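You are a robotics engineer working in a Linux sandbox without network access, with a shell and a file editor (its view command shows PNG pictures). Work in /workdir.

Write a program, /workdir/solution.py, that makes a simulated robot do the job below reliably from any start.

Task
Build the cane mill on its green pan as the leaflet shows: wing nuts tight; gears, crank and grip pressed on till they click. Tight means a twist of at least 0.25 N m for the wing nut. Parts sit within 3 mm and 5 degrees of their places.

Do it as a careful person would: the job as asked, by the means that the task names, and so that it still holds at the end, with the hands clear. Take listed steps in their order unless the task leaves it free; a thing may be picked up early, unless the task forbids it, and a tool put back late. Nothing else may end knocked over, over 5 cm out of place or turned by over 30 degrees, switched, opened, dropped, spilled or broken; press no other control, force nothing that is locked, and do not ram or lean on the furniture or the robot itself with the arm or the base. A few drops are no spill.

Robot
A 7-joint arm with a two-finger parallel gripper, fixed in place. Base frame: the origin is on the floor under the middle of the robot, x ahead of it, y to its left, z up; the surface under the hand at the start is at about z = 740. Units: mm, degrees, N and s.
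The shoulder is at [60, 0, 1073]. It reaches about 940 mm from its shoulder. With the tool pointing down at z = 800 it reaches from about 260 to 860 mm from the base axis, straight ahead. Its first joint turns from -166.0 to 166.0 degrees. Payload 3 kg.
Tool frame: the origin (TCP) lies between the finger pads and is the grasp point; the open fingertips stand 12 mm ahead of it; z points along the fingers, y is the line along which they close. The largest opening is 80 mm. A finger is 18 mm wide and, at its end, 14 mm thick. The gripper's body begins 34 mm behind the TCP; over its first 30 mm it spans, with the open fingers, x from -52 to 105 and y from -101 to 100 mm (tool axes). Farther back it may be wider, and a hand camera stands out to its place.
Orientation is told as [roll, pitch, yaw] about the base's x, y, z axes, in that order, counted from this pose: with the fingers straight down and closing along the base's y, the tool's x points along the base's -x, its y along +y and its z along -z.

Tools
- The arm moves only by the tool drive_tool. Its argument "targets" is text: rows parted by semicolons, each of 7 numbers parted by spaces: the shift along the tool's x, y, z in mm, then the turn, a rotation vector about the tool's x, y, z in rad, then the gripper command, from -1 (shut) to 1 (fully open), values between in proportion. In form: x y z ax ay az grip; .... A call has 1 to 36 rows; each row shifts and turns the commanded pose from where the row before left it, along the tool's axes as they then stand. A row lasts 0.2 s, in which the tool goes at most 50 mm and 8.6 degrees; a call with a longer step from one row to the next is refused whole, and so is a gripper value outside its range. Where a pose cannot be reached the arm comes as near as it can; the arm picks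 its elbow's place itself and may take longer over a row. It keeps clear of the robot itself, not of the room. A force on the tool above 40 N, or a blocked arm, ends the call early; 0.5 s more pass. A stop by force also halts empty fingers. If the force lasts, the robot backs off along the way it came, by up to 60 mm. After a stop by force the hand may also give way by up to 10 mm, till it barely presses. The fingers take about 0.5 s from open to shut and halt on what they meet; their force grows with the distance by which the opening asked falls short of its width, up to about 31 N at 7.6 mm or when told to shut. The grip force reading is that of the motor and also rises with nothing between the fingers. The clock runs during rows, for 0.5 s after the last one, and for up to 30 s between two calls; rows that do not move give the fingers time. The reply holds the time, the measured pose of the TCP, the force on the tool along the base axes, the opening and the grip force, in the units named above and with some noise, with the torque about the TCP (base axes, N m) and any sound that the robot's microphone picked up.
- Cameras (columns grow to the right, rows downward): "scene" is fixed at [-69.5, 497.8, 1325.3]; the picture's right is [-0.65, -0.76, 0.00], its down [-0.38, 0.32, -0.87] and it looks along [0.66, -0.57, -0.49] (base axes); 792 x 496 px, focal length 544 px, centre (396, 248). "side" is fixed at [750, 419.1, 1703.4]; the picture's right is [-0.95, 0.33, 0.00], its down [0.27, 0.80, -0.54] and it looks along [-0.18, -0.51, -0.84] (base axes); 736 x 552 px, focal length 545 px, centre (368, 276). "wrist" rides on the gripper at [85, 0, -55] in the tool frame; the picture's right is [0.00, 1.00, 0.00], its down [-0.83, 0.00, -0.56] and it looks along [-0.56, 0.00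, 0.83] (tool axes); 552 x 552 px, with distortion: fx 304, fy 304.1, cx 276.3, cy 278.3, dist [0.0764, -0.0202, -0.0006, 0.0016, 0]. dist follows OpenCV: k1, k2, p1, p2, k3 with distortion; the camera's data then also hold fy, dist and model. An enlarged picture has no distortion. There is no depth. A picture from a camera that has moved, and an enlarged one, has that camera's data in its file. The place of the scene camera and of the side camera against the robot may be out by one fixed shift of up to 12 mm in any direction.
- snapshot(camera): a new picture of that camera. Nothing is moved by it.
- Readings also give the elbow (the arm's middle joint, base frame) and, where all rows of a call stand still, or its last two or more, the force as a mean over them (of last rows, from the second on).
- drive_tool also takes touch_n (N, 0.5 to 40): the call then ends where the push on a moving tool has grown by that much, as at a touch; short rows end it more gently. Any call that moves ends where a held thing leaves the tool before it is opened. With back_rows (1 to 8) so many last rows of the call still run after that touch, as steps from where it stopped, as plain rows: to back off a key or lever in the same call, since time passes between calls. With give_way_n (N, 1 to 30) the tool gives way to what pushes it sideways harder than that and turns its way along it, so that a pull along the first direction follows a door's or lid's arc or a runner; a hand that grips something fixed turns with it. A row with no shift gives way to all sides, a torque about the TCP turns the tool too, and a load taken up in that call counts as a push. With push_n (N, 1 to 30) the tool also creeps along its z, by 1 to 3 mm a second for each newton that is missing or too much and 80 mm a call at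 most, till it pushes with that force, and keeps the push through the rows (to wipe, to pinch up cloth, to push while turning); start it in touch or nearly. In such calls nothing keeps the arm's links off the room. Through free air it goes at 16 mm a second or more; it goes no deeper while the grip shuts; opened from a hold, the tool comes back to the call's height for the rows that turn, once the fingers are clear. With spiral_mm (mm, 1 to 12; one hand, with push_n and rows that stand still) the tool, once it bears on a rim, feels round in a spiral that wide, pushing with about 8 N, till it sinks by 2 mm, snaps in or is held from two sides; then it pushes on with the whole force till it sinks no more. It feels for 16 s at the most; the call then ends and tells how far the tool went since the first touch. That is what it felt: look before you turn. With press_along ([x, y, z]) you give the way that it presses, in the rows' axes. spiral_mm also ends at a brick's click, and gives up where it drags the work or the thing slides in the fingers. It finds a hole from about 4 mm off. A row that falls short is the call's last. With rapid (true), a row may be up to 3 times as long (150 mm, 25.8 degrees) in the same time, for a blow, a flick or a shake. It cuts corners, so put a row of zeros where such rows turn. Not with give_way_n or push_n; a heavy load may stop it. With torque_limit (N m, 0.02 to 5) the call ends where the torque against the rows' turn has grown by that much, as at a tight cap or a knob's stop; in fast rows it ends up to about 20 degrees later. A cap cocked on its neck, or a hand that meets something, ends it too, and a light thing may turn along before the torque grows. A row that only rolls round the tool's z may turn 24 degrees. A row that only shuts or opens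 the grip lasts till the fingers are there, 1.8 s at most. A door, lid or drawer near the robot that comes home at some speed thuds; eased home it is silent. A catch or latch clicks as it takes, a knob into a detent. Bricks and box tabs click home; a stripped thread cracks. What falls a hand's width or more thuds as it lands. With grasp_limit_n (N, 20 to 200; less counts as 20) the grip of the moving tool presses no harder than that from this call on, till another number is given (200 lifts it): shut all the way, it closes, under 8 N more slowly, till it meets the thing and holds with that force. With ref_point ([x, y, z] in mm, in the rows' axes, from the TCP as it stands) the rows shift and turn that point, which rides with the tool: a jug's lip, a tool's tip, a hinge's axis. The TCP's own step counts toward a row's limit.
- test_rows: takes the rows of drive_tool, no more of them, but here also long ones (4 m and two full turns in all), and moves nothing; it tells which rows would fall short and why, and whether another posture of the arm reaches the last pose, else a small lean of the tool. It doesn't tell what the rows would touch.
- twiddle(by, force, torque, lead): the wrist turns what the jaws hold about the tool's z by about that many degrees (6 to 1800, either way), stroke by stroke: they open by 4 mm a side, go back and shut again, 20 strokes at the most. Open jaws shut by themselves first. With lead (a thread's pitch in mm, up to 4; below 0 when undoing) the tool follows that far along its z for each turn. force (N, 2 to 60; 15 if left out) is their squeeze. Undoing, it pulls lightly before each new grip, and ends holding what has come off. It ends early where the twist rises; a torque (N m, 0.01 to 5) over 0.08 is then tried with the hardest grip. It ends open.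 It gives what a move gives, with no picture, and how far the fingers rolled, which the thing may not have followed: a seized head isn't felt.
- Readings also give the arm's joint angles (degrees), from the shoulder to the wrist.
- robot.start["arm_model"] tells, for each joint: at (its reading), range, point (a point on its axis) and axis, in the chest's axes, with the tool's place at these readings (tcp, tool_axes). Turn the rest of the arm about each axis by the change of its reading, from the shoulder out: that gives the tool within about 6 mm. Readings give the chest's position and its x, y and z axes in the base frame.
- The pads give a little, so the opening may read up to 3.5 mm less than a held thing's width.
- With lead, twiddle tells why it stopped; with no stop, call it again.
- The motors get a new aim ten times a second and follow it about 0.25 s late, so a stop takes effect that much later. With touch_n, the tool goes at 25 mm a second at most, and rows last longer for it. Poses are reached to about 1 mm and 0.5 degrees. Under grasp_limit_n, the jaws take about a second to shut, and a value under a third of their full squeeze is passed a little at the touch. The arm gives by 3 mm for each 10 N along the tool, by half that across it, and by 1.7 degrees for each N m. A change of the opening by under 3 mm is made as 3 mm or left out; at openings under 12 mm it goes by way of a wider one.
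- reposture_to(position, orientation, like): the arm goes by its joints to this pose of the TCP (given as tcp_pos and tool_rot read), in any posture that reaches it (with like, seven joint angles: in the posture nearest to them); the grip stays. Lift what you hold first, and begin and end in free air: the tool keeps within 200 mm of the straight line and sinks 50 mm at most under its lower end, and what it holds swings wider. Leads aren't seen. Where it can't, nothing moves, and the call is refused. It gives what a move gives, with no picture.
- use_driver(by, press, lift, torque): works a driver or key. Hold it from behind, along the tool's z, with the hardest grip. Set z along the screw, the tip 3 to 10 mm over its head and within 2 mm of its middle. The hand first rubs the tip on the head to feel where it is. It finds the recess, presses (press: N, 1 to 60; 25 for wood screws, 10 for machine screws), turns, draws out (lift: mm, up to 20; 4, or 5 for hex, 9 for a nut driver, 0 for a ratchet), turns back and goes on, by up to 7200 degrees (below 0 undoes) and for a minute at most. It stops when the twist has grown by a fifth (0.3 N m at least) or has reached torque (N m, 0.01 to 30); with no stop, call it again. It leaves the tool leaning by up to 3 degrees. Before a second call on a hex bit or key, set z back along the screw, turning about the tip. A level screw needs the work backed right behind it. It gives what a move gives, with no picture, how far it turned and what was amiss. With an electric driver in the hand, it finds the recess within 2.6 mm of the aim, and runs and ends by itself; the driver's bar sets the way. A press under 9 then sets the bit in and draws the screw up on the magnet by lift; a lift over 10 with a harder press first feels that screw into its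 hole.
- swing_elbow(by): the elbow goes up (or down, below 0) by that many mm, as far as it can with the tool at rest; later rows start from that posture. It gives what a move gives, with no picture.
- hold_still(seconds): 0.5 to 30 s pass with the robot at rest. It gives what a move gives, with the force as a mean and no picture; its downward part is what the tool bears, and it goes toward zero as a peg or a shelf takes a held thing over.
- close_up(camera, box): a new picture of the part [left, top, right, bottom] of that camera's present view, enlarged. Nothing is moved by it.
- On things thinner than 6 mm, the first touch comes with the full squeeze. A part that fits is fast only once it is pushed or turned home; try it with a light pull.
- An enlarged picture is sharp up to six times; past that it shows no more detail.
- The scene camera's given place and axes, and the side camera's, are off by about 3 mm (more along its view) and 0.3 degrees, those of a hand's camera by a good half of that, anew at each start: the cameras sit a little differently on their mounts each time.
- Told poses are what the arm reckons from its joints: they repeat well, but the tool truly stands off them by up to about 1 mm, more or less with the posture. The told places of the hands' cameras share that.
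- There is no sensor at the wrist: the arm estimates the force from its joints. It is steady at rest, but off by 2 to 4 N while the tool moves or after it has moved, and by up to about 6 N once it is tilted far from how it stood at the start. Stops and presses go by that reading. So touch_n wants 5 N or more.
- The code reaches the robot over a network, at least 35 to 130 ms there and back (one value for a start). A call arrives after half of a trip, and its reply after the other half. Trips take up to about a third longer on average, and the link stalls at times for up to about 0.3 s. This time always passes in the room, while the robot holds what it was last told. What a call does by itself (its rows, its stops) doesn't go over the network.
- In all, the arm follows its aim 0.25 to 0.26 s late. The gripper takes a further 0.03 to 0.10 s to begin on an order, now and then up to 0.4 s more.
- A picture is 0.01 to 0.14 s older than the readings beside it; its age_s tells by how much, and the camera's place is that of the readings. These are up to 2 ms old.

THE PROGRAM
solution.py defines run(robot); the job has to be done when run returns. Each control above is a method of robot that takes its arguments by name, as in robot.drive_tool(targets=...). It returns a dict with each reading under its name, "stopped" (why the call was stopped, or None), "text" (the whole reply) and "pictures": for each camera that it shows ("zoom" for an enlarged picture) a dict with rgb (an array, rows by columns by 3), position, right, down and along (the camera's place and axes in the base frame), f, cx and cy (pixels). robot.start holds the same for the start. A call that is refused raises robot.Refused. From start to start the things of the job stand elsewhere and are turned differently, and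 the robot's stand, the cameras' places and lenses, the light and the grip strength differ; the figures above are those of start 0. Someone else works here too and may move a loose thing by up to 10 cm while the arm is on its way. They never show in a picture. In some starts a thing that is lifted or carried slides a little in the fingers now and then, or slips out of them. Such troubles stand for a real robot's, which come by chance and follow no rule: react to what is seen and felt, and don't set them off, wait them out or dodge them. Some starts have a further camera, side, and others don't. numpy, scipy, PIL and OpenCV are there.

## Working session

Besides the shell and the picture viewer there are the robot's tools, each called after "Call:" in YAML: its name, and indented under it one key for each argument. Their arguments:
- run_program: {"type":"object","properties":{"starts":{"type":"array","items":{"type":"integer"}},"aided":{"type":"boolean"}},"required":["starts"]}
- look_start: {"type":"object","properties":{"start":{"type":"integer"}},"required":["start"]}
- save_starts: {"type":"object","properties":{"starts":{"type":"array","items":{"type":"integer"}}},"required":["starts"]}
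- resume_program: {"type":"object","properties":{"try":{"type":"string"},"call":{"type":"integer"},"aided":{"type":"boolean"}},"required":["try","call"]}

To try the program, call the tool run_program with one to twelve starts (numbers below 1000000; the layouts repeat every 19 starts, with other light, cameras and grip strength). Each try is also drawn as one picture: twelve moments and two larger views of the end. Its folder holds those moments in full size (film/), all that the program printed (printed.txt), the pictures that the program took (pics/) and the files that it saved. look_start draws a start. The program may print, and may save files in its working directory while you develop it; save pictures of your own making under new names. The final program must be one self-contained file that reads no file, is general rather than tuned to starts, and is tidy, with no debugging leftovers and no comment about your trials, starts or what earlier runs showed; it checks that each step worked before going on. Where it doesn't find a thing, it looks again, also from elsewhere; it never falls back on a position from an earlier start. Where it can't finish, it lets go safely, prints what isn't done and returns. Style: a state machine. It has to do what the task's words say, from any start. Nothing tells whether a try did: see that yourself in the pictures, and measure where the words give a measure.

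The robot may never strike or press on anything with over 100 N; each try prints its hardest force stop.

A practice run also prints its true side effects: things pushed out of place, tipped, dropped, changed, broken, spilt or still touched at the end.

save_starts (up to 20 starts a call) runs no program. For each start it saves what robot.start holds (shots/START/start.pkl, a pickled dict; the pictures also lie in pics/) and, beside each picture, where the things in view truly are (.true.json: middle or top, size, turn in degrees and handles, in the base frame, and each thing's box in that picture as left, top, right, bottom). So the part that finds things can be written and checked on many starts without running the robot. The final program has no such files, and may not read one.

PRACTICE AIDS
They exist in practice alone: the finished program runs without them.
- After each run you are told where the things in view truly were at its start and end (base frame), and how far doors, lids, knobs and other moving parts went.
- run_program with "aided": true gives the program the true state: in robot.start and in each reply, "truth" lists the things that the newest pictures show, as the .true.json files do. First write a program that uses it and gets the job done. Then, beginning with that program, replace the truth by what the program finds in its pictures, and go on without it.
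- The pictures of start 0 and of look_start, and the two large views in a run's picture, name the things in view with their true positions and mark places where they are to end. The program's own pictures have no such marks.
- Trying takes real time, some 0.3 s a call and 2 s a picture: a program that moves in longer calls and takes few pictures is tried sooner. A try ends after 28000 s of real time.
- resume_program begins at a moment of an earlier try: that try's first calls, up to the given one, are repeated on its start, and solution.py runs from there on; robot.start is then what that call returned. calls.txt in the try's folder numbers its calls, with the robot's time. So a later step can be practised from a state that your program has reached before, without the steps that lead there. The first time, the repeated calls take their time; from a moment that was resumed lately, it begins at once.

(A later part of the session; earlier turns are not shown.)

```bash
cd /workdir; cat src/50_scene.py src/55_steps.py src/60_planning.py
```

```text
# ---------------------------------------------------------------- what stands where

class Thing:
    def __init__(self, kind, T):
        self.kind, self.shape, self.pose = kind, kind.shape, T
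        self.fitted = kind in (BASE, LEAFLET)
        self.picture = None

    @property
    def middle(self):
        return carry(self.pose, self.shape.middle)

    @property
    def corners(self):
        return carry(self.pose, self.shape.corners)

    @property
    def marks(self):
        """A few points spread over the thing."""
        skin = self.shape.skin(max(4, self.shape.radius // 5))
        return carry(self.pose, skin[::len(skin) // 40 + 1])


class Scene:
    """The things found so far, the one in the hand, the table, and the spots where things were lost from sight."""

    def __init__(self):
        self.things, self.held, self.in_hand, self.lost = [], None, None, []
        self.floor, self.table = TABLE_Z, np.zeros((0, 1, 2), np.float32)

    def of(self, kind):
        return [t for t in self.things if t.kind is kind]

    def loose(self, kind):
        return [t for t in self.of(kind) if not t.fitted]

    def missing(self):
        return [kind for kind in KINDS if len(self.of(kind)) < kind.count]

    def forget(self, thing):
        self.things.remove(thing)
        self.lost.append((thing.kind, np.r_[thing.middle[:2], self.floor + 20]))

    @property
    def mill(self):
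        return self.of(BASE)[0].pose

    def support(self, point):
        """Height of the table, or of the peg board, under the point."""
        on_board = any(t.shape.solids[0].distance(carry(inverse(t.pose), point) * (1, 1, 0) + Z) < 0 for t in self.of(BOARD))
        return self.floor + BOARD_HEIGHT * on_board

    def cloud(self, skip, fine=True):
        """Points on everything but the skipped thing and the one in the hand."""
        spacing = {True: 4, False: 12}[fine]
        skins = [carry(t.pose, t.shape.skin(max(spacing, t.shape.radius // 25)))
                 for t in self.things if t is not skip and t is not self.held]
        points = np.vstack(skins + [np.zeros((0, 3))])
        return points[points[:, 2] > self.floor + 3]

    def in_the_way(self, picture, skip=None):
        """The shapes that may hide something in the picture."""
        shapes = [(t.shape, t.pose) for t in self.things if t is not skip
                  and (t.middle - picture.eye) @ picture.camera[:3, 2] > 0]
        return shapes + [(finger_shape(round(picture.opening)), picture.tool)]

    def extend_table(self, points):
        self.table = cv2.convexHull(np.vstack([self.table, points[:, None, :2].astype(np.float32)]))

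    def on_table(self, point):
        """How far inside the table's edge the point is."""
        return cv2.pointPolygonTest(self.table, (float(point[0]), float(point[1])), True)


# ---------------------------------------------------------------- the leaflet's steps

class Step:
    """One part and its place in the mill.

    entry is the height above the seat at which the part first meets what takes it, stop the height to which
    it slides freely, and drop the height at which it is let go. fussiness tells how much a leaning hand matters.
    A part that is pressed on has a shoulder (the opening and the height at which the fingertips bear on it),
    and goes on a shaft (the step that brought the shaft, and the shaft's tip in that part's frame).
    """

    def __init__(self, kind, at, entry, stop=0.0, drop=0.0, aside=0.0, fussiness=1.0, shoulder=None, shaft=None):
        self.kind, self.seat, self.entry, self.stop, self.drop = kind, shift(*at), entry, stop, drop
        self.aside, self.fussiness, self.shoulder, self.shaft = aside, fussiness, shoulder, shaft
        self.rests = kind.rests[1:] if kind in (DRIVE_ROLLER, SIDE_ROLLER) else kind.rests[:3]
        self.tries = self.detours = 0
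        self.thing = self.stages = None


def leaflet_steps():
    sides = (-1, 1)
    pressed = functools.partial(Step, stop=2.5, fussiness=3)
    drive = Step(DRIVE_ROLLER, (0, 0, 42.3), 12)
    rollers = [Step(SIDE_ROLLER, (side * BUSHING_X, 0, 42.3), 12, aside=side * 8) for side in sides]
    crank = pressed(CRANK, (0, 0, 185.8), 22, shoulder=(18, 22), shaft=(drive, (0, 0, 165)))
    return [Step(STRAINER, (0, RING_Y, 30), 12), drive, *rollers,
            *[Step(SLEEVE, (side * STUD_X, 0, 40), 136, drop=10) for side in sides],
            Step(BRIDGE, (0, 0, 136), 72, fussiness=2),
            *[Step(NUT, (side * STUD_X, 0, 155.7), 20, stop=8.5) for side in sides],
            pressed(BRASS_GEAR, (0, 0, 157.2), 50, shoulder=(31, 10), shaft=(drive, (0, 0, 165))),
            *[pressed(STEEL_GEAR, (side * BUSHING_X, 0, 157.2), 25, shoulder=(31, 10), shaft=(roller, (0, 0, 140)))
              for side, roller in zip(sides, rollers)],
            crank, pressed(GRIP, (PIN_X, 0, 197.6), 30, shoulder=(0, 58), shaft=(crank, (PIN_X, 0, 42)))]


# ---------------------------------------------------------------- planning

STAND_OFF = 70.0
BACK_OFF = 45.0
LIFT = 35.0
HOVER = 22.0
TRAVEL_ROOM = 22.0
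REGRASP = 3.0

SKEWS = sorted(itertools.product((0, 15, -15, 30, -30, 42, -42), (0, 7, -7, 14, -14)),
               key=lambda skew: np.abs(skew) @ (1, 1.5))

# grasp is the tool's pose and slew the turn that the closing fingers give the thing, both in the thing's frame;
# span is the gap that the fingers need, width what is left of it, and drag a shift over the table instead of a lift.
Move = collections.namedtuple("Move", "cost grasp posture span width slew drag", defaults=[np.eye(4), None])
TAKING = [lambda tools: raised(tools, LIFT), lambda tools: tools @ shift(0, 0, -STAND_OFF)]


def tilts(tools):
    return np.degrees(np.arccos(np.clip(-tools[:, 2, 2], -1, 1)))


class Planner:
    """Chooses grasps, places and ways that the arm can reach and that keep the hand off everything."""

    def __init__(self, arm, scene):
        self.arm, self.scene, self.kinematics = arm, scene, arm.kinematics

    def room(self, tools, postures, widths, play, skip):
        """Clearance of the arm and the hand's body, and of the fingers, at each tool pose."""
        low, high = tools[:, :3, 3].min(0), tools[:, :3, 3].max(0)
        points = self.scene.cloud(skip)
        points = points[np.all((points > low - 210) & (points < high + 210), 1)]
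        body, fingers = hand_clearance(tools, widths, play, points)
        body_height, finger_height = hand_height(tools, widths + play)
        joints, axes, _ = self.kinematics.forward(postures)
        balls = np.stack([joints[:, 5] - back * axes[:, 4] + aside * axes[:, 5] for back, aside, _ in FOREARM]
                         + [tools[:, :3, 3] - back * tools[:, :3, 2] for back in (170, 235)], 1)
        links = balls[..., 2] - self.scene.floor
        coarse = self.scene.cloud(skip, False)
        if len(coarse):
            links = np.minimum(links, cKDTree(coarse).query(balls, distance_upper_bound=100)[0])
        links -= np.r_[FOREARM[:, 2], 60, 60]
        body = np.minimum.reduce([body, body_height - self.scene.floor, links.min(1)])
        return body, np.minimum(fingers, finger_height - self.scene.floor)

    def opening(self, tool, posture, width, skip):
        """How wide the fingers may open around a thing of this width."""
        fingers = self.room(tool[None], posture[None], np.array([width + 8]), 16, skip)[1][0]
        return min(OPEN, width + (20 if fingers > 1 else 9))

    def rate(self, tools, widths, skip, ways):
        """Cost and posture of gripping at each tool pose; ways are the straight moves made from there."""
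        cost, postures = np.full(len(tools), np.inf), np.zeros((len(tools), 7))
        body, fingers = hand_height(tools, widths + 8)
        i = np.flatnonzero((body > self.scene.floor + 3) & (fingers > self.scene.floor + 0.7))
        if len(i):
            postures[i], cost[i] = self.kinematics.solve(tools[i])
        for way in ways:
            i = np.flatnonzero(np.isfinite(cost))
            if len(i):
                cost[i] = np.maximum(cost[i], self.kinematics.follow(way(tools[i]), postures[i])[1])
        i = np.flatnonzero(np.isfinite(cost))
        if len(i):
            body, fingers = self.room(tools[i], postures[i], widths[i], 8, skip)
            cost[i] = np.where((body > 3) & (fingers > 0.7), 0.5 * cost[i] + np.maximum(0, 15 - body) / 8
                               + np.maximum(0, 6 - fingers) / 10, np.inf)
        return cost, postures

    def rate_places(self, thing, tools, widths, lift, memory):
        """Cost and posture of letting go at each tool pose; the rows go with the widths."""
        shape = tools.shape[:2]
        tools, widths = tools.reshape(-1, 4, 4), np.repeat(widths, shape[1])
        keys = [(np.round(t[:3] * (20, 20, 20, 1)).astype(int).tobytes(), w) for t, w in zip(tools, widths)]
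        new = list({key: i for i, key in enumerate(keys) if key not in memory}.values())
        if new:
            ways = [lambda t: shift(0, 0, lift) @ t, lambda t: t @ shift(0, 0, -BACK_OFF)]
            memory.update(zip((keys[i] for i in new), zip(*self.rate(tools[new], widths[new], thing, ways))))
        cost, postures = zip(*(memory[key] for key in keys))
        return np.reshape(cost, shape), np.reshape(postures, (*shape, 7))

    @staticmethod
    def twist(kind, T, tools):
        """The torque (N mm) with which the thing's weight tries to turn it between the pads; infinite if it would roll."""
        torque = kind.weight * np.cross(carry(T, kind.centre) - tools[:, :3, 3] - PAD_MIDDLE * tools[:, :3, 2], Z)
        return np.where(np.abs(torque @ T[:3, 2]) < 78, np.abs(np.sum(torque * tools[:, :3, 1], 1)), np.inf)

    def effort(self, kind, T, grasps, fussiness):
        """Reluctance to hold the thing at T with each grasp: for the hand's lean and the weight's leverage."""
        tools = T @ grasps
        cost = fussiness * (tilts(tools) / 45) ** 2 + self.twist(kind, T, tools) / 80 + 3 * np.abs(tools[:, 2, 1])
        return np.where(tilts(tools) < 100, cost, np.inf)

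    @staticmethod
    def shunned(grasps, avoid):
        """Reluctance to use grasps that resemble those which have failed."""
        return sum(3 * np.exp(-np.linalg.norm((grasps - failed)[:, :3] * (2, 2, 2, 0.1), axis=(1, 2))) for failed in avoid)

    def best_move(self, thing, extra, settle, avoid, limit=np.inf):
        """The cheapest grasp by which the thing can be taken and put somewhere.

        extra is the least further cost of each of its grasps; settle(grasps, widths) gives the cost of reach and room.
        """
        grasps, widths, reluctance = thing.kind.grasps
        least = reluctance + self.effort(thing.kind, thing.pose, grasps, 0.8) + extra + self.shunned(grasps, avoid)
        body, fingers = hand_height(thing.pose @ grasps, widths + 8)
        least[(body < self.scene.floor + 3) | (fingers < self.scene.floor + 0.7)] = np.inf
        order, best = np.argsort(least), None
        for first in range(0, len(order), 130):
            batch = order[first:first + 130]
            batch = batch[least[batch] + 0.3 < limit]
            if not len(batch):
                break
            take, postures = self.rate(thing.pose @ grasps[batch], widths[batch], thing, TAKING)
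            for some in np.array_split(np.argsort(least[batch] + take), 6):
                some = some[least[batch[some]] + take[some] + 0.3 < limit]
                if len(some):
                    i = batch[some]
                    total = least[i] - extra[i] + take[some] + settle(grasps[i], widths[i])
                    k = total.argmin()
                    if total[k] < limit:
                        limit = total[k]
                        best = Move(limit, grasps[i[k]], postures[some[k]], widths[i[k]], widths[i[k]])
        return best

    def fitting_effort(self, step, grasps):
        """Cost of fitting the step's part with each grasp, for each way up, before reach and room are counted."""
        off_axis = np.linalg.norm(grasps[:, :2, 3] + PAD_MIDDLE * grasps[:, :2, 2], axis=1) / 25 if step.shoulder else 0
        efforts = [self.effort(step.kind, self.scene.mill @ step.seat @ flip, grasps, step.fussiness) for flip in step.kind.flips]
        return np.where(np.abs(grasps[:, 2, 1]) < 0.3, np.array(efforts) + off_axis, np.inf)

    def settle_in_mill(self, thing, step, grasps, widths, memory):
        """For each grasp the cost, the place and the posture of the best way to fit the thing."""
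        kind, rows = step.kind, np.arange(len(grasps))
        spins = np.array(kind.spins)
        efforts = self.fitting_effort(step, grasps)
        places = self.scene.mill @ step.seat @ spins @ np.array(kind.flips)[efforts.argmin(0), None]
        cost, postures = self.rate_places(thing, raised(places, step.drop) @ grasps[:, None], widths,
                                          step.entry - step.drop + HOVER, memory)
        best = cost.argmin(1)
        return cost[rows, best] + efforts.min(0), places[rows, best], postures[rows, best]

    def table_effort(self, kind, T, grasps, widths):
        """Cost of holding the thing at T, just over a bare table, with each grasp."""
        body, fingers = hand_height(T @ grasps, widths + 8)
        return np.where((body > 1) & (fingers > 0.7), self.effort(kind, T, grasps, 0.8), np.inf)

    def stages(self, thing, step):
        """The poses in which the step's part can be let go on the table, each with the cost still to come
        and the tool pose of the next take."""
        kind = step.kind
        grasps, widths, reluctance = kind.grasps
        rests, landings, leans = zip(*[(i, T, lean) for i, rest in enumerate(step.rests)
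                                       for outcome, T, lean in kind.landings if outcome is rest])
        take = np.array([self.table_effort(kind, rest, grasps, widths) for rest in step.rests]) + reluctance
        put = np.array([self.table_effort(kind, raised(T, 2), grasps, widths) for T in landings])
        easy = self.fitting_effort(step, grasps).min(0) + reluctance < 8
        onward = np.full(len(grasps), np.inf)
        onward[easy] = self.settle_in_mill(thing, step, grasps[easy], widths[easy], {})[0]
        for _ in range(4):
            to_come = (take + onward).min(1)[list(rests)] + REGRASP + np.array(leans) / 40
            onward = np.minimum(onward, (put + to_come[:, None]).min(0))
        takes = np.array(step.rests) @ grasps[(take + onward).argmin(1)]
        return np.array(landings), np.minimum(to_come, 50), takes[list(rests)]

    def spot_cost(self, thing, spots):
        """How cramped, hard to reach or close to the table's edge each spot would be for the thing."""
        edge = np.array([self.scene.on_table(p) for p in spots])
        room = cKDTree(self.scene.cloud(thing, False)[:, :2]).query(spots[:, :2])[0] - thing.shape.radius
        return (np.maximum(0, 110 - room) / 20 + np.abs(np.linalg.norm(spots[:, :2], axis=1) - 520) / 100
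                + sum(np.linalg.norm((spots - end)[:, :2], axis=1) for end in (thing.middle, self.scene.mill[:3, 3])) / 350
< truncated lines 283-303 >
..., grasps, widths, memory):
        """For each grasp the cost, the place and the posture of the best way to lay the thing down."""
        efforts, rows = self.staging_effort(thing, step, grasps, widths), np.arange(len(grasps))
        landings, _, takes = (column[efforts.argmin(0), None] for column in step.stages)
        turns = np.array([pose(at=spot) @ turn(Z, yaw) for spot in spots for yaw in range(0, 360, 45)])
        places = turns @ landings
        cost, postures = self.rate_places(thing, raised(places, 3) @ grasps[:, None], widths, LIFT, memory)
        cost += np.minimum(self.rate_places(thing, raised(turns @ takes, 3), 0 * widths + 30, LIFT, memory)[0], 3)
        cost += np.repeat(np.arange(len(spots)), 8) * 0.3
        best = cost.argmin(1)
        return cost[rows, best] + efforts.min(0), places[rows, best], postures[rows, best]

    def detour(self, thing, step, avoid, limit=np.inf):
        """The best move that lays the thing on a free spot, on its way into the mill."""
        grasps, widths, _ = thing.kind.grasps
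        spots, memory = self.free_spots(thing), {}
        return self.best_move(thing, self.staging_effort(thing, step, grasps, widths).min(0),
                              lambda *holds: self.settle_on_table(thing, step, spots, *holds, memory)[0], avoid, limit)

    def transfer(self, thing, step, avoid):
        """The best next move for the thing, and whether it ends in the mill rather than on the table."""
        memory = {}
        move = self.best_move(thing, self.fitting_effort(step, thing.kind.grasps[0]).min(0),
                              lambda *holds: self.settle_in_mill(thing, step, *holds, memory)[0], avoid)
        if move and move.cost < REGRASP + 2:
            return move, True
        detour = self.detour(thing, step, avoid, move.cost if move else np.inf)
        return (detour, False) if detour else (move, True)

    def destination(self, step, in_mill):
        """The place and posture for the thing as it sits in the hand: in the mill, or else on the table."""
        thing = self.scene.held
        holds = inverse(self.scene.in_hand)[None], np.array([self.arm.opening])
        if in_mill:
            cost, places, postures = self.settle_in_mill(thing, step, *holds, {})
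        else:
            cost, places, postures = self.settle_on_table(thing, step, self.free_spots(thing), *holds, {})
        return (places[0], postures[0]) if np.isfinite(cost[0]) else None

    # ---- getting a thing out of a tight or distant spot

    def within_reach(self, thing, T):
        """Whether the thing could be taken squarely if it lay at T."""
        kept, thing.pose = thing.pose, T
        move = self.best_move(thing, np.zeros(len(thing.kind.grasps[0])), lambda *holds: 0, ())
        thing.pose = kept
        return move is not None

    def shut_in(self, steps):
        """The loose parts that could not be taken at their turn, when the steps before them are done."""
        scene, kept, found = self.scene, self.scene.things, {}
        scene.things = list(kept)
        for step, following in zip(steps, steps[1:] + [None]):
            if following is None or following.kind is not step.kind:
                found.update({thing: step for thing in scene.loose(step.kind) if not self.within_reach(thing, thing.pose)})
                scene.things = [thing for thing in scene.things if thing not in scene.loose(step.kind)]
            scene.things.append(Thing(step.kind, scene.mill @ step.seat))
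            scene.things[-1].fitted = True
        scene.things = kept
        return found

    def rough_takes(self, thing, avoid):
        """Moves whose fingers straddle the thing, ever more askew."""
        grasps, widths, reluctance = thing.kind.rough_grasps
        pads = thing.pose @ grasps @ shift(0, 0, PAD_MIDDLE)
        level = (np.abs(pads[:, 2, 1]) < 0.2) & (tilts(pads) < 70)
        pads, widths, own = pads[level], widths[level], carry(thing.pose, thing.shape.skin(2.5))

        def seen_from(tools):
            return (own @ tools[:, :3, :3] - tools[:, None, :3, 3] @ tools[:, :3, :3]).transpose(2, 0, 1)

        for yaw, roll in SKEWS:
            askew = pads @ turn(X, roll)
            askew[:, :3, :3] = turn(Z, yaw)[:3, :3] @ askew[:, :3, :3]
            tools = askew @ shift(0, 0, -PAD_MIDDLE)
            x, y, z = seen_from(tools)
            spans = 2 * np.where((np.abs(x) < 10) & (z < 12), np.abs(y), 0).max(1)
            tools[:, 2, 3] += np.maximum(0, self.scene.floor + 1.5 - hand_height(tools, spans + 8)[1])
            x, y, z = seen_from(tools)
            caught = np.where((np.abs(x) < 8) & (z < 5), y, 0)
            i = np.flatnonzero((spans < OPEN - 7) & (np.minimum(caught.max(1), -caught.min(1)) > 0.4 * widths)
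                               & (hand_clearance(tools, spans + 8, 0, own, 4)[0] > 2))
            cost, postures = self.rate(tools[i], spans[i], thing, TAKING)
            takes = inverse(thing.pose) @ tools[i]
            cost += reluctance[level][i] / TUG + tilts(tools[i]) / 45 + np.where(self.shunned(takes, avoid) > 1, np.inf, 0)
            for k in np.argsort(cost)[:min(3, np.isfinite(cost).sum())]:
                slew = inverse(thing.pose) @ askew[i[k]] @ inverse(pads[i[k]]) @ thing.pose
                yield Move(cost[k], takes[k], postures[k], spans[i[k]], widths[i[k]], slew)

    def rescue(self, thing, avoid):
        """A rough move that drags the thing to where it can be taken squarely, or else lifts it."""
        rays = np.array([[pose(at=carry(turn(Z, a), r * X)) for r in range(0, 140, 15)] for a in range(0, 360, 20)])
        shifts = rays.reshape(-1, 4, 4)
        wanted = min(4, self.thing_room(thing, thing.pose[None])[0] - 1)
        for move in self.rough_takes(thing, avoid):
            tool, slewed = thing.pose @ move.grasp, thing.pose @ move.slew
            postures, strain = self.kinematics.follow(shifts @ tool, np.tile(move.posture, (len(shifts), 1)))
            body, fingers = self.room(shifts @ tool, postures, np.full(len(shifts), move.span), 8, thing)
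            free = np.isfinite(strain) & (body > 3) & (fingers > 0.7) & (self.thing_room(thing, shifts @ slewed) > wanted)
            ends = rays[:, 4::4][np.minimum.accumulate(free.reshape(rays.shape[:2]), 1)[:, 5::4]]
            if len(ends):
                lying = raised(thing.kind.settled(slewed), self.scene.floor)
                cost = self.spot_cost(thing, thing.middle + ends[:, :3, 3])[0]
                for end in ends[np.argsort(cost)[:min(5, np.sum(cost < 100))]]:
                    if self.within_reach(thing, end @ lying):
                        return move._replace(drag=end)
            if free[0] and self.twist(thing.kind, slewed, tool[None])[0] < 70:
                return move
        return None

    # ---- ways through free air

    def thing_room(self, thing, poses):
        """Clearance of the thing from the others, at each pose."""
        shape, points, room = thing.shape, self.scene.cloud(thing), []
        for T in poses:
            near = points[np.linalg.norm(points - carry(T, shape.middle), axis=1) < shape.radius + 30]
            room.append(shape.distance(carry(inverse(T), near)).min(initial=30))
        return np.array(room)

    def passing_room(self, tools, postures):
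        """Clearance of the arm, the hand and what it holds, at each tool pose."""
        scene = self.scene
        rooms = list(self.room(tools, postures, np.full(len(tools), self.arm.opening), 0, None))
        if scene.held:
            poses = tools @ scene.in_hand
            heights = (poses[:, 2, :3] @ scene.held.shape.corners.T).min(1) + poses[:, 2, 3] - scene.floor
            rooms += [self.thing_room(scene.held, poses), heights]
        return np.min(rooms, 0)

    def tightest(self, stops):
        """By how much a way keeps the wanted room (less near its ends), and on which leg, in which posture, least so."""
        postures = [self.arm.posture] + [posture for _, posture in stops]
        legs = [self.kinematics.track(leg, 1.6) for leg in zip(postures, postures[1:])]
        track = np.vstack(legs)
        tools = self.kinematics.forward(track)[2]
        room, wanted = self.passing_room(tools, track), np.full(len(tools), TRAVEL_ROOM)
        for end in (0, -1):
            away = np.linalg.norm(tools[:, :3, 3] - tools[end, :3, 3], axis=1)
            wanted = np.minimum(wanted, room[end] - 0.25 * abs(room[end]) - 1 + 0.12 * away)
        worst = (room - wanted).argmin()
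        leg = np.searchsorted(np.cumsum([len(leg) for leg in legs]), worst, "right")
        return (room - wanted)[worst], leg, (tools[worst], track[worst])

    def bent(self, stops, bends):
        """The way with its tightest passage moved up and toward the robot, by the best of the bends."""
        _, leg, (tool, posture) = self.tightest(stops)
        ways = [stops[:leg] + self.lifted(tool, posture, tool[2, 3] + up, inward) + stops[leg:] for up, inward in bends]
        return max(ways, key=lambda way: self.tightest(way)[0])

    def lifted(self, tool, posture, level, inward):
        """The pose raised to the level and drawn toward the robot, farther if it is out of reach."""
        toward = unit(tool[:3, 3] * (-1, -1, 0))
        poses = np.array([pose(at=toward * (inward + more) + Z * max(0, level - tool[2, 3])) @ tool
                          for more in (0, 30, 60, 120, 200)])
        postures, strain = self.kinematics.follow(poses, np.tile(posture, (len(poses), 1)), 2.4)
        usable = np.flatnonzero(np.isfinite(strain))
        return [(poses[usable[0]], postures[usable[0]])] if len(usable) else []

    def low_ways(self, goal, posture):
        """Ways that keep a carried thing close over the table, and raise it only beside the goal."""
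        here = self.arm.tool, self.arm.posture
        offsets = np.array([carry(turn(Z, a), (r, 0, 0)) for r in (110, 160, 210, 270) for a in range(0, 360, 20)])
        feet = goal[:3, 3] + offsets
        cost = (np.linalg.norm((feet - here[0][:3, 3])[:, :2], axis=1) + 2.5 * np.linalg.norm(offsets, axis=1)
                + 3 * np.maximum(0, np.abs(np.linalg.norm(feet[:, :2], axis=1) - 480) - 90))
        tops = np.array([pose(at=offset) @ goal for offset in offsets[np.argsort(cost)[:36]]])
        top_postures, strain = self.kinematics.follow(tops, np.tile(posture, (len(tops), 1)))
        for level in here[0][2, 3] + np.array([0, 30, 70]):
            start = self.lifted(*here, level, 0) if level > here[0][2, 3] else []
            if level > goal[2, 3] - 60:
                yield start + (self.lifted(goal, posture, level, 0) if level > goal[2, 3] + 10 else []) + [(goal, posture)]
            else:
                lows = raised(tops, level - goal[2, 3])
                low_postures, low_strain = self.kinematics.follow(lows, top_postures)
                clear = np.isfinite(strain + low_strain) & (self.passing_room(lows, low_postures) > TRAVEL_ROOM)
                for i in np.flatnonzero(clear)[:8:3]:
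                    yield start + [(lows[i], low_postures[i]), (tops[i], top_postures[i]), (goal, posture)]

    def high_ways(self, goal, posture):
        """Ways that rise, cross over and come down, the lowest first."""
        here = self.arm.tool, self.arm.posture
        low, high = sorted((here[0][2, 3], goal[2, 3]))
        top = max(high, self.scene.floor + 200)
        for level, inward in [(low, 0), (low + 50, 0), (high, 0), (high + 50, 0), (top + 50, 0), (top + 110, 0),
                              (top + 110, 120), (top + 190, 0), (top + 260, 120)]:
            yield [stop for end in (here, (goal, posture)) if level > end[0][2, 3] + 10 or inward
                   for stop in self.lifted(*end, level, inward)] + [(goal, posture)]

    def route(self, goal, posture):
        """The stops of the lowest way to the goal that keeps clear, or of the clearest one."""
        choices = [(self.low_ways, ((0, 70), (0, 140), (40, 0), (30, 210)))] * bool(self.scene.held)
        for ways, bends in choices + [(self.high_ways, ((60, 0), (130, 0), (60, 120), (0, -80)))]:
            tried = []
            for stops in ways(goal, posture):
                tried.append((self.tightest(stops)[0], stops))
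                if tried[-1][0] >= 0:
                    return stops
            for _, stops in sorted(tried, key=lambda way: -way[0])[:3]:
                for _ in range(3):
                    stops = self.bent(stops, bends)
                    tried.append((self.tightest(stops)[0], stops))
                    if tried[-1][0] >= 0:
                        return stops
        log("  no clear route", max(t[0] for t in tried))
        return max(tried, key=lambda way: way[0])[1]

    def travel(self, goal, near):
        """Moves through free air to the goal, in a posture near the given one; tells whether it got there."""
        postures, strain = self.kinematics.follow(goal, near[None])
        if np.isinf(strain[0]):
            postures, strain = self.kinematics.solve(goal)
        return np.isfinite(strain[0]) and all(self.arm.repose(*stop) for stop in self.route(goal, postures[0]))

    def viewpoint(self, targets, distance, toward=-Z, unlike=(), skip=None):
        """A tool pose and posture from which the camera sees the targets, looking nearly toward a direction."""
        turns = np.array([tool_pose((0, 0, 0), yaw, pitch, roll) for yaw in range(0, 360, 30)
                          for pitch in (-20, -5, 10, 22, 34) for roll in (-22, 0, 22)])
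        looks = (turns @ self.arm.mount)[:, :3, 2]
        tools = np.tile(turns, (3, 1, 1))
        further = np.repeat([0, 70, 150], len(turns))
        looks = np.tile(looks, (3, 1))
        eyes = targets.mean(0) - looks * (distance + further)[:, None]
        tools[:, :3, 3] = eyes - (tools @ self.arm.mount)[:, :3, 3]
        cost = np.degrees(np.arccos(np.clip(looks @ unit(toward), -1, 1))) / 20 + further / 70
        for look in unlike:
            cost += 4 * np.maximum(0, 1 - np.degrees(np.arccos(np.clip(looks @ look, -1, 1))) / 40)
        postures, strain = self.kinematics.solve(tools)
        cost += strain + np.abs(postures - self.arm.posture).max(1) / 2
        order = [i for i in np.argsort(cost)[:60] if np.isfinite(cost[i])]
        if not order:
            return None
        room = np.minimum(*self.room(tools[order], postures[order], np.full(len(order), OPEN), 0, None))
        order = np.array(order)[room > TRAVEL_ROOM][:20]
        for i in order:
            hidden = np.zeros(len(targets), bool)
            for thing in self.scene.things:
                if thing is not skip:
                    back = inverse(thing.pose)
                    hidden |= thing.shape.hides(carry(back, targets), carry(back, eyes[i]))
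            cost[i] += 6 * hidden.mean()
        best = min(order, key=lambda i: cost[i], default=None)
        return None if best is None else (tools[best], postures[best])
```

```bash
cd /workdir; cat src/70_eyes.py
```

```text
# ---------------------------------------------------------------- looking

FOUND = 0.45
CLEARLY = 0.62
AS_SEEN = (20, 20, 1, 1, 1, 20)
IN_MILL = (4, 4, 3, 2, 2, 6)
IN_FINGERS = (4, 1, 4, 0.8, 6, 4)


class Eyes:
    """Finds things with the hand's camera and keeps the scene up to date."""

    def __init__(self, arm, scene, planner):
        self.arm, self.scene, self.planner = arm, scene, planner
        self.tint, self.doubts = None, []

    def sighting(self, picture, skip=None):
        self.tint = self.tint or table_tint(picture)
        return Sighting(picture, self.tint, self.scene.in_the_way(picture, skip))

    def fit(self, shape, T, pictures, slack, reaches, skip=None, **more):
        return fit(shape, T, pictures, slack, reaches, lambda p: self.scene.in_the_way(p, skip), **more)

    def view(self, targets, distance, **wishes):
        """Takes the camera to where it sees the targets; tells whether it got there."""
        place = self.planner.viewpoint(np.reshape(targets, (-1, 3)), distance, **wishes)
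        return place is not None and self.planner.travel(*place)

    def station(self, azimuth, radius, height, pitch):
        """Takes the camera high over the table, looking away from the robot; tells whether it got there."""
        eye = carry(turn(Z, azimuth), (radius, 0, self.scene.floor + height))
        tool = tool_pose((0, 0, 0), azimuth, pitch)
        tool = pose(at=eye - (tool @ self.arm.mount)[:3, 3]) @ tool
        postures, strain = self.arm.kinematics.solve(tool)
        return np.isfinite(strain[0]) and self.planner.travel(tool, postures[0])

    def scan(self, kinds=KINDS, sure=0.58):
        """Looks at all that is in view: forgets loose things that have left, and adds those that are missing."""
        scene, picture = self.scene, self.arm.photo()
        for thing in [t for t in scene.things if not t.fitted and t is not scene.held]:
            if self.has_left(thing, picture):
                log("  left", thing.kind.name, thing.middle)
                scene.forget(thing)
        sighting = self.sighting(picture)
        outline = sighting.table_outline()
        if outline is None:
            return
        fixed = [np.argwhere(picture.silhouette(t.shape, t.pose))[:, None, ::-1] for t in scene.things if t.fitted]
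        within = np.zeros(picture.rgb.shape[:2], np.uint8)
        within = cv2.fillConvexPoly(within, cv2.convexHull(np.vstack([outline] + fixed).astype(np.int32)), 1) > 0
        corners = picture.ground(outline[:, 0], scene.floor)[:, :2]
        scene.extend_table(corners[np.linalg.norm(corners, axis=1) < 1300])
        for colour in (GREEN, RED, PALE, BRASS, GREY):
            tried = np.zeros_like(within)
            while wanted := [kind for kind in scene.missing() if kind.colour == colour and kind in kinds]:
                patches = sighting.patches(colour, within & ~tried)
                if not patches:
                    break
                spot = picture.ground(patches[0].mean(0), scene.floor + 40)
                near = np.linalg.norm(spot[:2]) < 1100 and scene.on_table(spot) > 20
                thing = near and self.recognise(sighting, patches[0], wanted, sure)
                if thing:
                    scene.things.append(thing)
                    sighting.cover(thing.shape, thing.pose)
                else:
                    tried[patches[0][:, 1], patches[0][:, 0]] = True
                    self.doubts += [(colour, picture.ground(patches[0].mean(0), scene.floor + 15))] * int(near)

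    def settle_doubts(self):
        """Looks from nearby at the patches that were not recognised, as long as things of their colour are missing."""
        scene, doubts, seen = self.scene, self.doubts, []
        self.doubts = []
        for colour, spot in sorted(doubts, key=lambda doubt: np.linalg.norm(doubt[1][:2])):
            wanted = any(kind.colour == colour for kind in scene.missing())
            taken = any(t.shape.distance(carry(inverse(t.pose), spot[None]))[0] < 8 for t in scene.things)
            if wanted and not taken and all(np.linalg.norm(spot - other) > 50 for other in seen):
                seen.append(spot)
                log("  doubt", colour, spot)
                if self.view(spot, 300):
                    self.scan(sure=FOUND)
        self.doubts = []

    def has_left(self, thing, picture):
        """Whether the picture shows bare table where the thing was."""
        if not picture.shows(picture.project(thing.middle), 30):
            return False
        sighting = self.sighting(picture, thing)
        inside = picture.silhouette(thing.shape, thing.pose, thing.kind.colour) > 0
        seen = inside & ~sighting.covered
        if seen.sum() < max(60, 0.5 * inside.sum()):
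            return False
        if np.mean(sighting.labels[seen] == TABLE) < (0.6 if thing.kind.colour == GREY else 0.3):
            return False
        return self.fit(thing.shape, thing.pose, [picture], ON_TABLE, (5, 2.5), thing)[1] < 0.35

    def recognise(self, sighting, patch, kinds, sure):
        """The thing, of one of the kinds, that a patch of colour belongs to."""
        scene, picture = self.scene, sighting.picture
        guesses = [(kind, T) for kind in kinds for T in sighting.guesses(kind, patch, scene.floor)]
        if not guesses or not picture.shows(patch, 2).all():
            return None
        close = self.arm.photo(np.vstack([carry(T, kind.shape.corners) for kind, T in guesses]))
        detail = self.sighting(close)

        def judge(kind, T, reach):
            slack = (1e3, 1e3, 5, 0.3, 0.3, 1e3) if kind is SLEEVE else ON_TABLE
            T, edges = self.fit(kind.shape, T, [close], slack, (reach, reach / 2 + 0.5, 1.7))
            return edges + 0.5 * detail.match(kind, T) - 0.08 * (T[2, 2] < -0.5), edges, kind, T

        found = [judge(kind, T, max(5.0, kind.shape.radius / 12)) for kind, T in guesses]
        _, _, kind, T = max(found, key=lambda f: f[0])
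        body = carry(T, kind.shape.solids[0].corners.mean(0))
        for yaws in ((0, 8, -8), (180,)):
            turned = [judge(kind, about(body, turn(Z, yaw)) @ T, 4) for yaw in yaws]
            found += turned + [judge(kind, near, 2.5) for near in beside(max(turned, key=lambda f: f[0])[3], 3)]
        merit, edges, kind, T = max(found, key=lambda f: f[0])
        shown = detail.share(kind.shape.solids[0], T)
        log("  recognise", kind.name, merit, edges, carry(T, kind.shape.middle).round(), shown)
        sure = 0.3 if kind is BASE else sure
        whole = shown > (0.9 if kind.shape.radius > 100 else 0.4 if edges > 0.7 else 0.7)
        if edges < sure - 0.05 or merit < sure + 0.35 or not whole:
            return None
        thing = Thing(kind, T)
        thing.picture = close
        return thing

    def search(self, kinds):
        """Looks around the spots where things were lost, and then over the whole table, for the missing kinds."""
        scene, ahead = self.scene, heading(self.scene.mill[:, 1])

        def missing():
            return [kind for kind in scene.missing() if kind in kinds]

        while scene.lost:
            kind, spot = scene.lost.pop()
            if kind in scene.missing() and self.view(spot, 420):
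                self.scan()
                self.settle_doubts()
        for azimuths, radius, pitch in (((0, -44, 44, -22, 22), 380, 12), ((-70, 70, -35, 35, 0), 420, 30)):
            for azimuth in azimuths:
                if missing() and self.station(ahead + azimuth, radius, 470, pitch):
                    self.scan()
            self.settle_doubts()

    def find_leaflet(self, ahead):
        """Seeks the leaflet, which faces the robot, by its drawings; tells whether it was found."""
        shape, picture = LEAFLET.shape, self.arm.photo()
        sighting = self.sighting(picture)
        ink = np.isin(sighting.labels, (RED, PALE, GREEN, BRASS)) & ~sighting.covered
        ink = cv2.GaussianBlur(ink.astype(np.float32), (0, 0), 1.5)
        drawings, points = Shape(shape.solids[2:]), shape.solids[0].skin(12)
        away = drawings.distance(points)
        inked, blank = points[away < 2][::4], points[away > 9][::18]
        points = np.vstack([inked, blank])
        weights = np.r_[np.full(len(inked), 1 / len(inked)), np.full(len(blank), -1.5 / len(blank))]
        feet = carry(turn(Z, ahead), [(x, y, self.scene.floor) for x in range(600, 1200, 8) for y in range(-448, 449, 8)])
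        facings = [turn(Z, ahead - 90 + yaw) for yaw in range(-36, 37, 4)]
        scores = np.array([cv2.remap(ink, picture.project(feet[:, None] + carry(facing, points)).astype(np.float32),
                                     None, cv2.INTER_NEAREST) @ weights for facing in facings])
        found = []
        for _ in range(5):
            spot = feet[scores.max(0).argmax()]
            near = np.linalg.norm(feet - spot, axis=1) < 50
            for i in np.argsort(-scores[:, near].max(1))[:4]:
                T = pose(at=feet[near][scores[i, near].argmax()]) @ facings[i]
                found.append(self.fit(shape, T, [picture], ON_TABLE, (10, 5, 3)))
            scores[:, near] = -1
        T, edges = max(found, key=lambda f: f[1])
        log("  leaflet", edges, T[:3, 3], heading(T[:, 0]), np.round([f[1] for f in found], 2).max(), np.median([f[1] for f in found]))
        if edges > 0.25:
            self.scene.things.append(Thing(LEAFLET, T))
            self.scene.things[-1].picture = picture
            self.scene.extend_table(self.scene.things[-1].corners)
        return edges > 0.25

    def calibrate(self):
        """Views the base from several sides to learn how the camera sits on the hand; tells how well that fits."""
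        base, pictures = self.scene.of(BASE)[0], []
        targets = carry(base.pose, [(x, y, 50) for x in (-70, 70) for y in (-70, 20)])
        for distance, toward in ((230, (0, 0.3, -1)), (260, (0.7, 0, -1)), (420, (0, 0.1, -1)),
                                 (260, (-0.7, 0, -1)), (250, (0, 0.9, -1))):
            if self.view(targets, distance, toward=base.pose[:3, :3] @ toward, skip=base):
                pictures.append(self.arm.photo(carry(base.pose, [(x, y, z) for x in (-150, 150) for y, z in ((-95, 30), (20, 150))])))
        if len(pictures) < 3:
            return 0.0
        T, correction = base.pose, self.arm.correction
        prior = 1 / np.array([1e3, 1e3, 1e3, 0.002, 0.002, 1e3, 2, 2, 3, 0.005, 0.005, 0.005]) ** 2
        for reach in (5, 3, 2, 1.5, 1.5):
            traces = [Trace(p, BASE_EDGES, T, reach, self.scene.in_the_way(p, base), 800) for p in pictures]
            for width in reach * np.array([0.6, 0.4, 0.3]):
                H = np.diag(prior)
                g = prior * np.r_[0, 0, 0, np.cross(Z, T[:3, 2]), unscrew(correction)]
                for trace in traces:
                    error, weight = trace.misfit(T, width)
                    push, points, camera = trace.gradient(T), carry(T, trace.points), trace.picture.camera
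                    J = np.hstack([push, np.cross(points - T[:3, 3], push), -push @ camera[:3, :3],
                                   -np.cross(points - camera[:3, 3], push) @ camera[:3, :3]])
                    weight = weight * 60 / (len(weight) + 60)
                    H, g = H + J.T @ (J * weight[:, None]), g + J.T @ (error * weight)
                step = -np.linalg.solve(H, g)
                T, correction = about(T[:3, 3], screw(step[:6])) @ T, correction @ screw(step[6:])
                for picture in pictures:
                    picture.camera = picture.told @ correction
        base.pose, self.arm.correction = pose(turn(Z, heading(T[:, 0]))[:3, :3], T[:3, 3]), correction
        self.relevel(T[2, 3])
        return agreement(traces, T)

    def relevel(self, floor):
        """Fits the things again in the pictures they were found in, now that camera and table are better known."""
        rise, self.scene.floor = floor - self.scene.floor, floor
        for thing in self.scene.things:
            if thing.picture and thing.kind is not BASE:
                picture = thing.picture
                pixel = picture.project(thing.middle)
                picture.camera = picture.told @ self.arm.correction
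                T = pose(at=picture.ground(pixel, thing.middle[2] + rise) - thing.middle) @ thing.pose
                thing.pose = self.fit(thing.shape, T, [picture], ON_TABLE, (3, 1.5), thing)[0]

    def best_fit(self, thing, guesses, picture, slack, reaches, **more):
        """The best fit of the thing from the guesses, tried in order until one fits clearly."""
        best = thing.pose, 0.0
        for guess in guesses:
            T, edges = self.fit(thing.shape, guess, [picture], slack, reaches, thing, **more)
            if edges > best[1] + 0.02:
                best = T, edges
            if best[1] > CLEARLY:
                break
        return best

    def confirm(self, thing, slack=AS_SEEN):
        """Fits the thing anew from where the camera is; tells whether it is about where it was thought to be."""
        picture = self.arm.photo(np.vstack([thing.corners + offset for offset in (8, -8)]))
        T = thing.pose
        if thing.kind is SLEEVE and slack is AS_SEEN and abs(T[2, 2]) > 0.995:
            T = raised(T, self.scene.support(thing.middle) - thing.corners[:, 2].min())
        others = [T @ turn(Z, spin) for spin in (11, -11) if thing.kind.fold == TEETH]
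        others += beside(T, 8) + beside(T, 16) if slack is AS_SEEN else [raised(T, 4), raised(T, 9)]
        T, edges = self.best_fit(thing, [T] + others, picture, slack, (5, 2.5, 1.2))
        if edges < CLEARLY:
            T, edges = self.best_fit(thing, [T] + beside(T, 3), picture, slack, (2.5, 1.2))
        colour = self.sighting(picture, thing).match(thing.kind, T)
        log("  confirm", thing.kind.name, edges, colour, carry(T, thing.shape.middle) - thing.middle, gap(T, thing.pose)[1])
        if edges > FOUND:
            thing.pose = self.right_way_round(T, picture) if thing.kind is STRAINER else T
        return edges > FOUND

    @staticmethod
    def right_way_round(T, picture):
        """The strainer's pose, turned over if the end in view shows holes where it should not, or lacks them."""
        middle = STRAINER.shape.middle
        facing = unit(picture.eye - carry(T, middle)) @ T[:3, 2]
        disc = np.mgrid[-12:12:48j, -12:12:48j, 0:1].T[0] + 2 * middle * (facing > 0)
        pixels = picture.project(carry(T, disc)).astype(np.float32)
        if abs(facing) < 0.8 or not picture.shows(pixels).all():
            return T
        light = np.log(cv2.remap(picture.tones[..., 0], pixels, None, cv2.INTER_LINEAR) + 10)
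        holes = np.std(light - cv2.GaussianBlur(light, (0, 0), 4)) > 0.05
        log("  holes", np.std(light - cv2.GaussianBlur(light, (0, 0), 4)), facing)
        return T if holes == (facing > 0) else T @ about(middle, turn(X, 180))

    def inspect(self, thing, slack=AS_SEEN):
        """Confirms the thing from a good viewpoint, or else from a second one."""
        looks = []
        for _ in range(2):
            if self.view(thing.marks, 170 + thing.shape.radius, unlike=looks, skip=thing):
                if self.confirm(thing, slack):
                    return True
                looks.append((self.arm.tool @ self.arm.mount)[:3, 2])
        return False

    def check_held(self):
        """Measures how the held thing sits in the fingers; tells whether it was seen there."""
        scene, tool = self.scene, self.arm.tool
        thing = scene.held
        thing.pose = T = tool @ scene.in_hand
        picture = self.arm.photo(np.vstack([thing.corners, thing.corners - 10 * Z]))
        pads, closing = carry(tool, PAD_MIDDLE * Z), tool[:3, 1]
        across = unit(np.cross(closing, T[:3, 2] + 0.05 * tool[:3, 2]))
        axes = np.column_stack([across, closing, np.cross(across, closing)])

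        def fitted(guess, reaches):
            return self.fit(thing.shape, guess, [picture], IN_FINGERS, reaches, thing, pivot=pads, axes=axes)

        def fitted_near(T, changes):
            rough = [fitted(pose(at=axes @ (x, 0, z)) @ about(pads, turn(closing, droop)) @ T @ turn(Z, spin), (2.5,))
                     for x, z, droop, spin in itertools.product(*changes)]
            return [fitted(guess, (2, 1.2)) for guess, _ in sorted(rough, key=lambda f: -f[1])[:6]]

        def merit(found):
            return found[1] - 0.001 * gap(found[0], thing.pose)[1] - 0.001 * np.linalg.norm(carry(found[0] @ inverse(thing.pose), pads) - pads)

        T, edges = fitted(T, (4, 2.5, 1.2))
        spins = (0, 11, -11) if thing.kind.fold == TEETH else (0,)
        for enough, *changes in ((0.8, (-4, 0, 4), (-5, 0, 5), range(-18, 19, 6), spins),
                                 (0.66, (-8, 0, 8), range(-24, 25, 8), range(-100, 101, 10), (0,)),
                                 (0.8, (-2, 0, 2), (-2, 0, 2), range(-6, 7, 3), (0,))):
            if edges < enough:
                found = max(fitted_near(T, changes), key=merit)
                T, edges = found if merit(found) > merit((T, edges)) + 0.02 else (T, edges)
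        log("  held", edges, carry(T, thing.shape.middle) - thing.middle, unscrew(inverse(thing.pose) @ T)[3:] * 57.3)
        if edges > 0.35:
            thing.pose, scene.in_hand = T, inverse(tool) @ T
        return edges > 0.35
```

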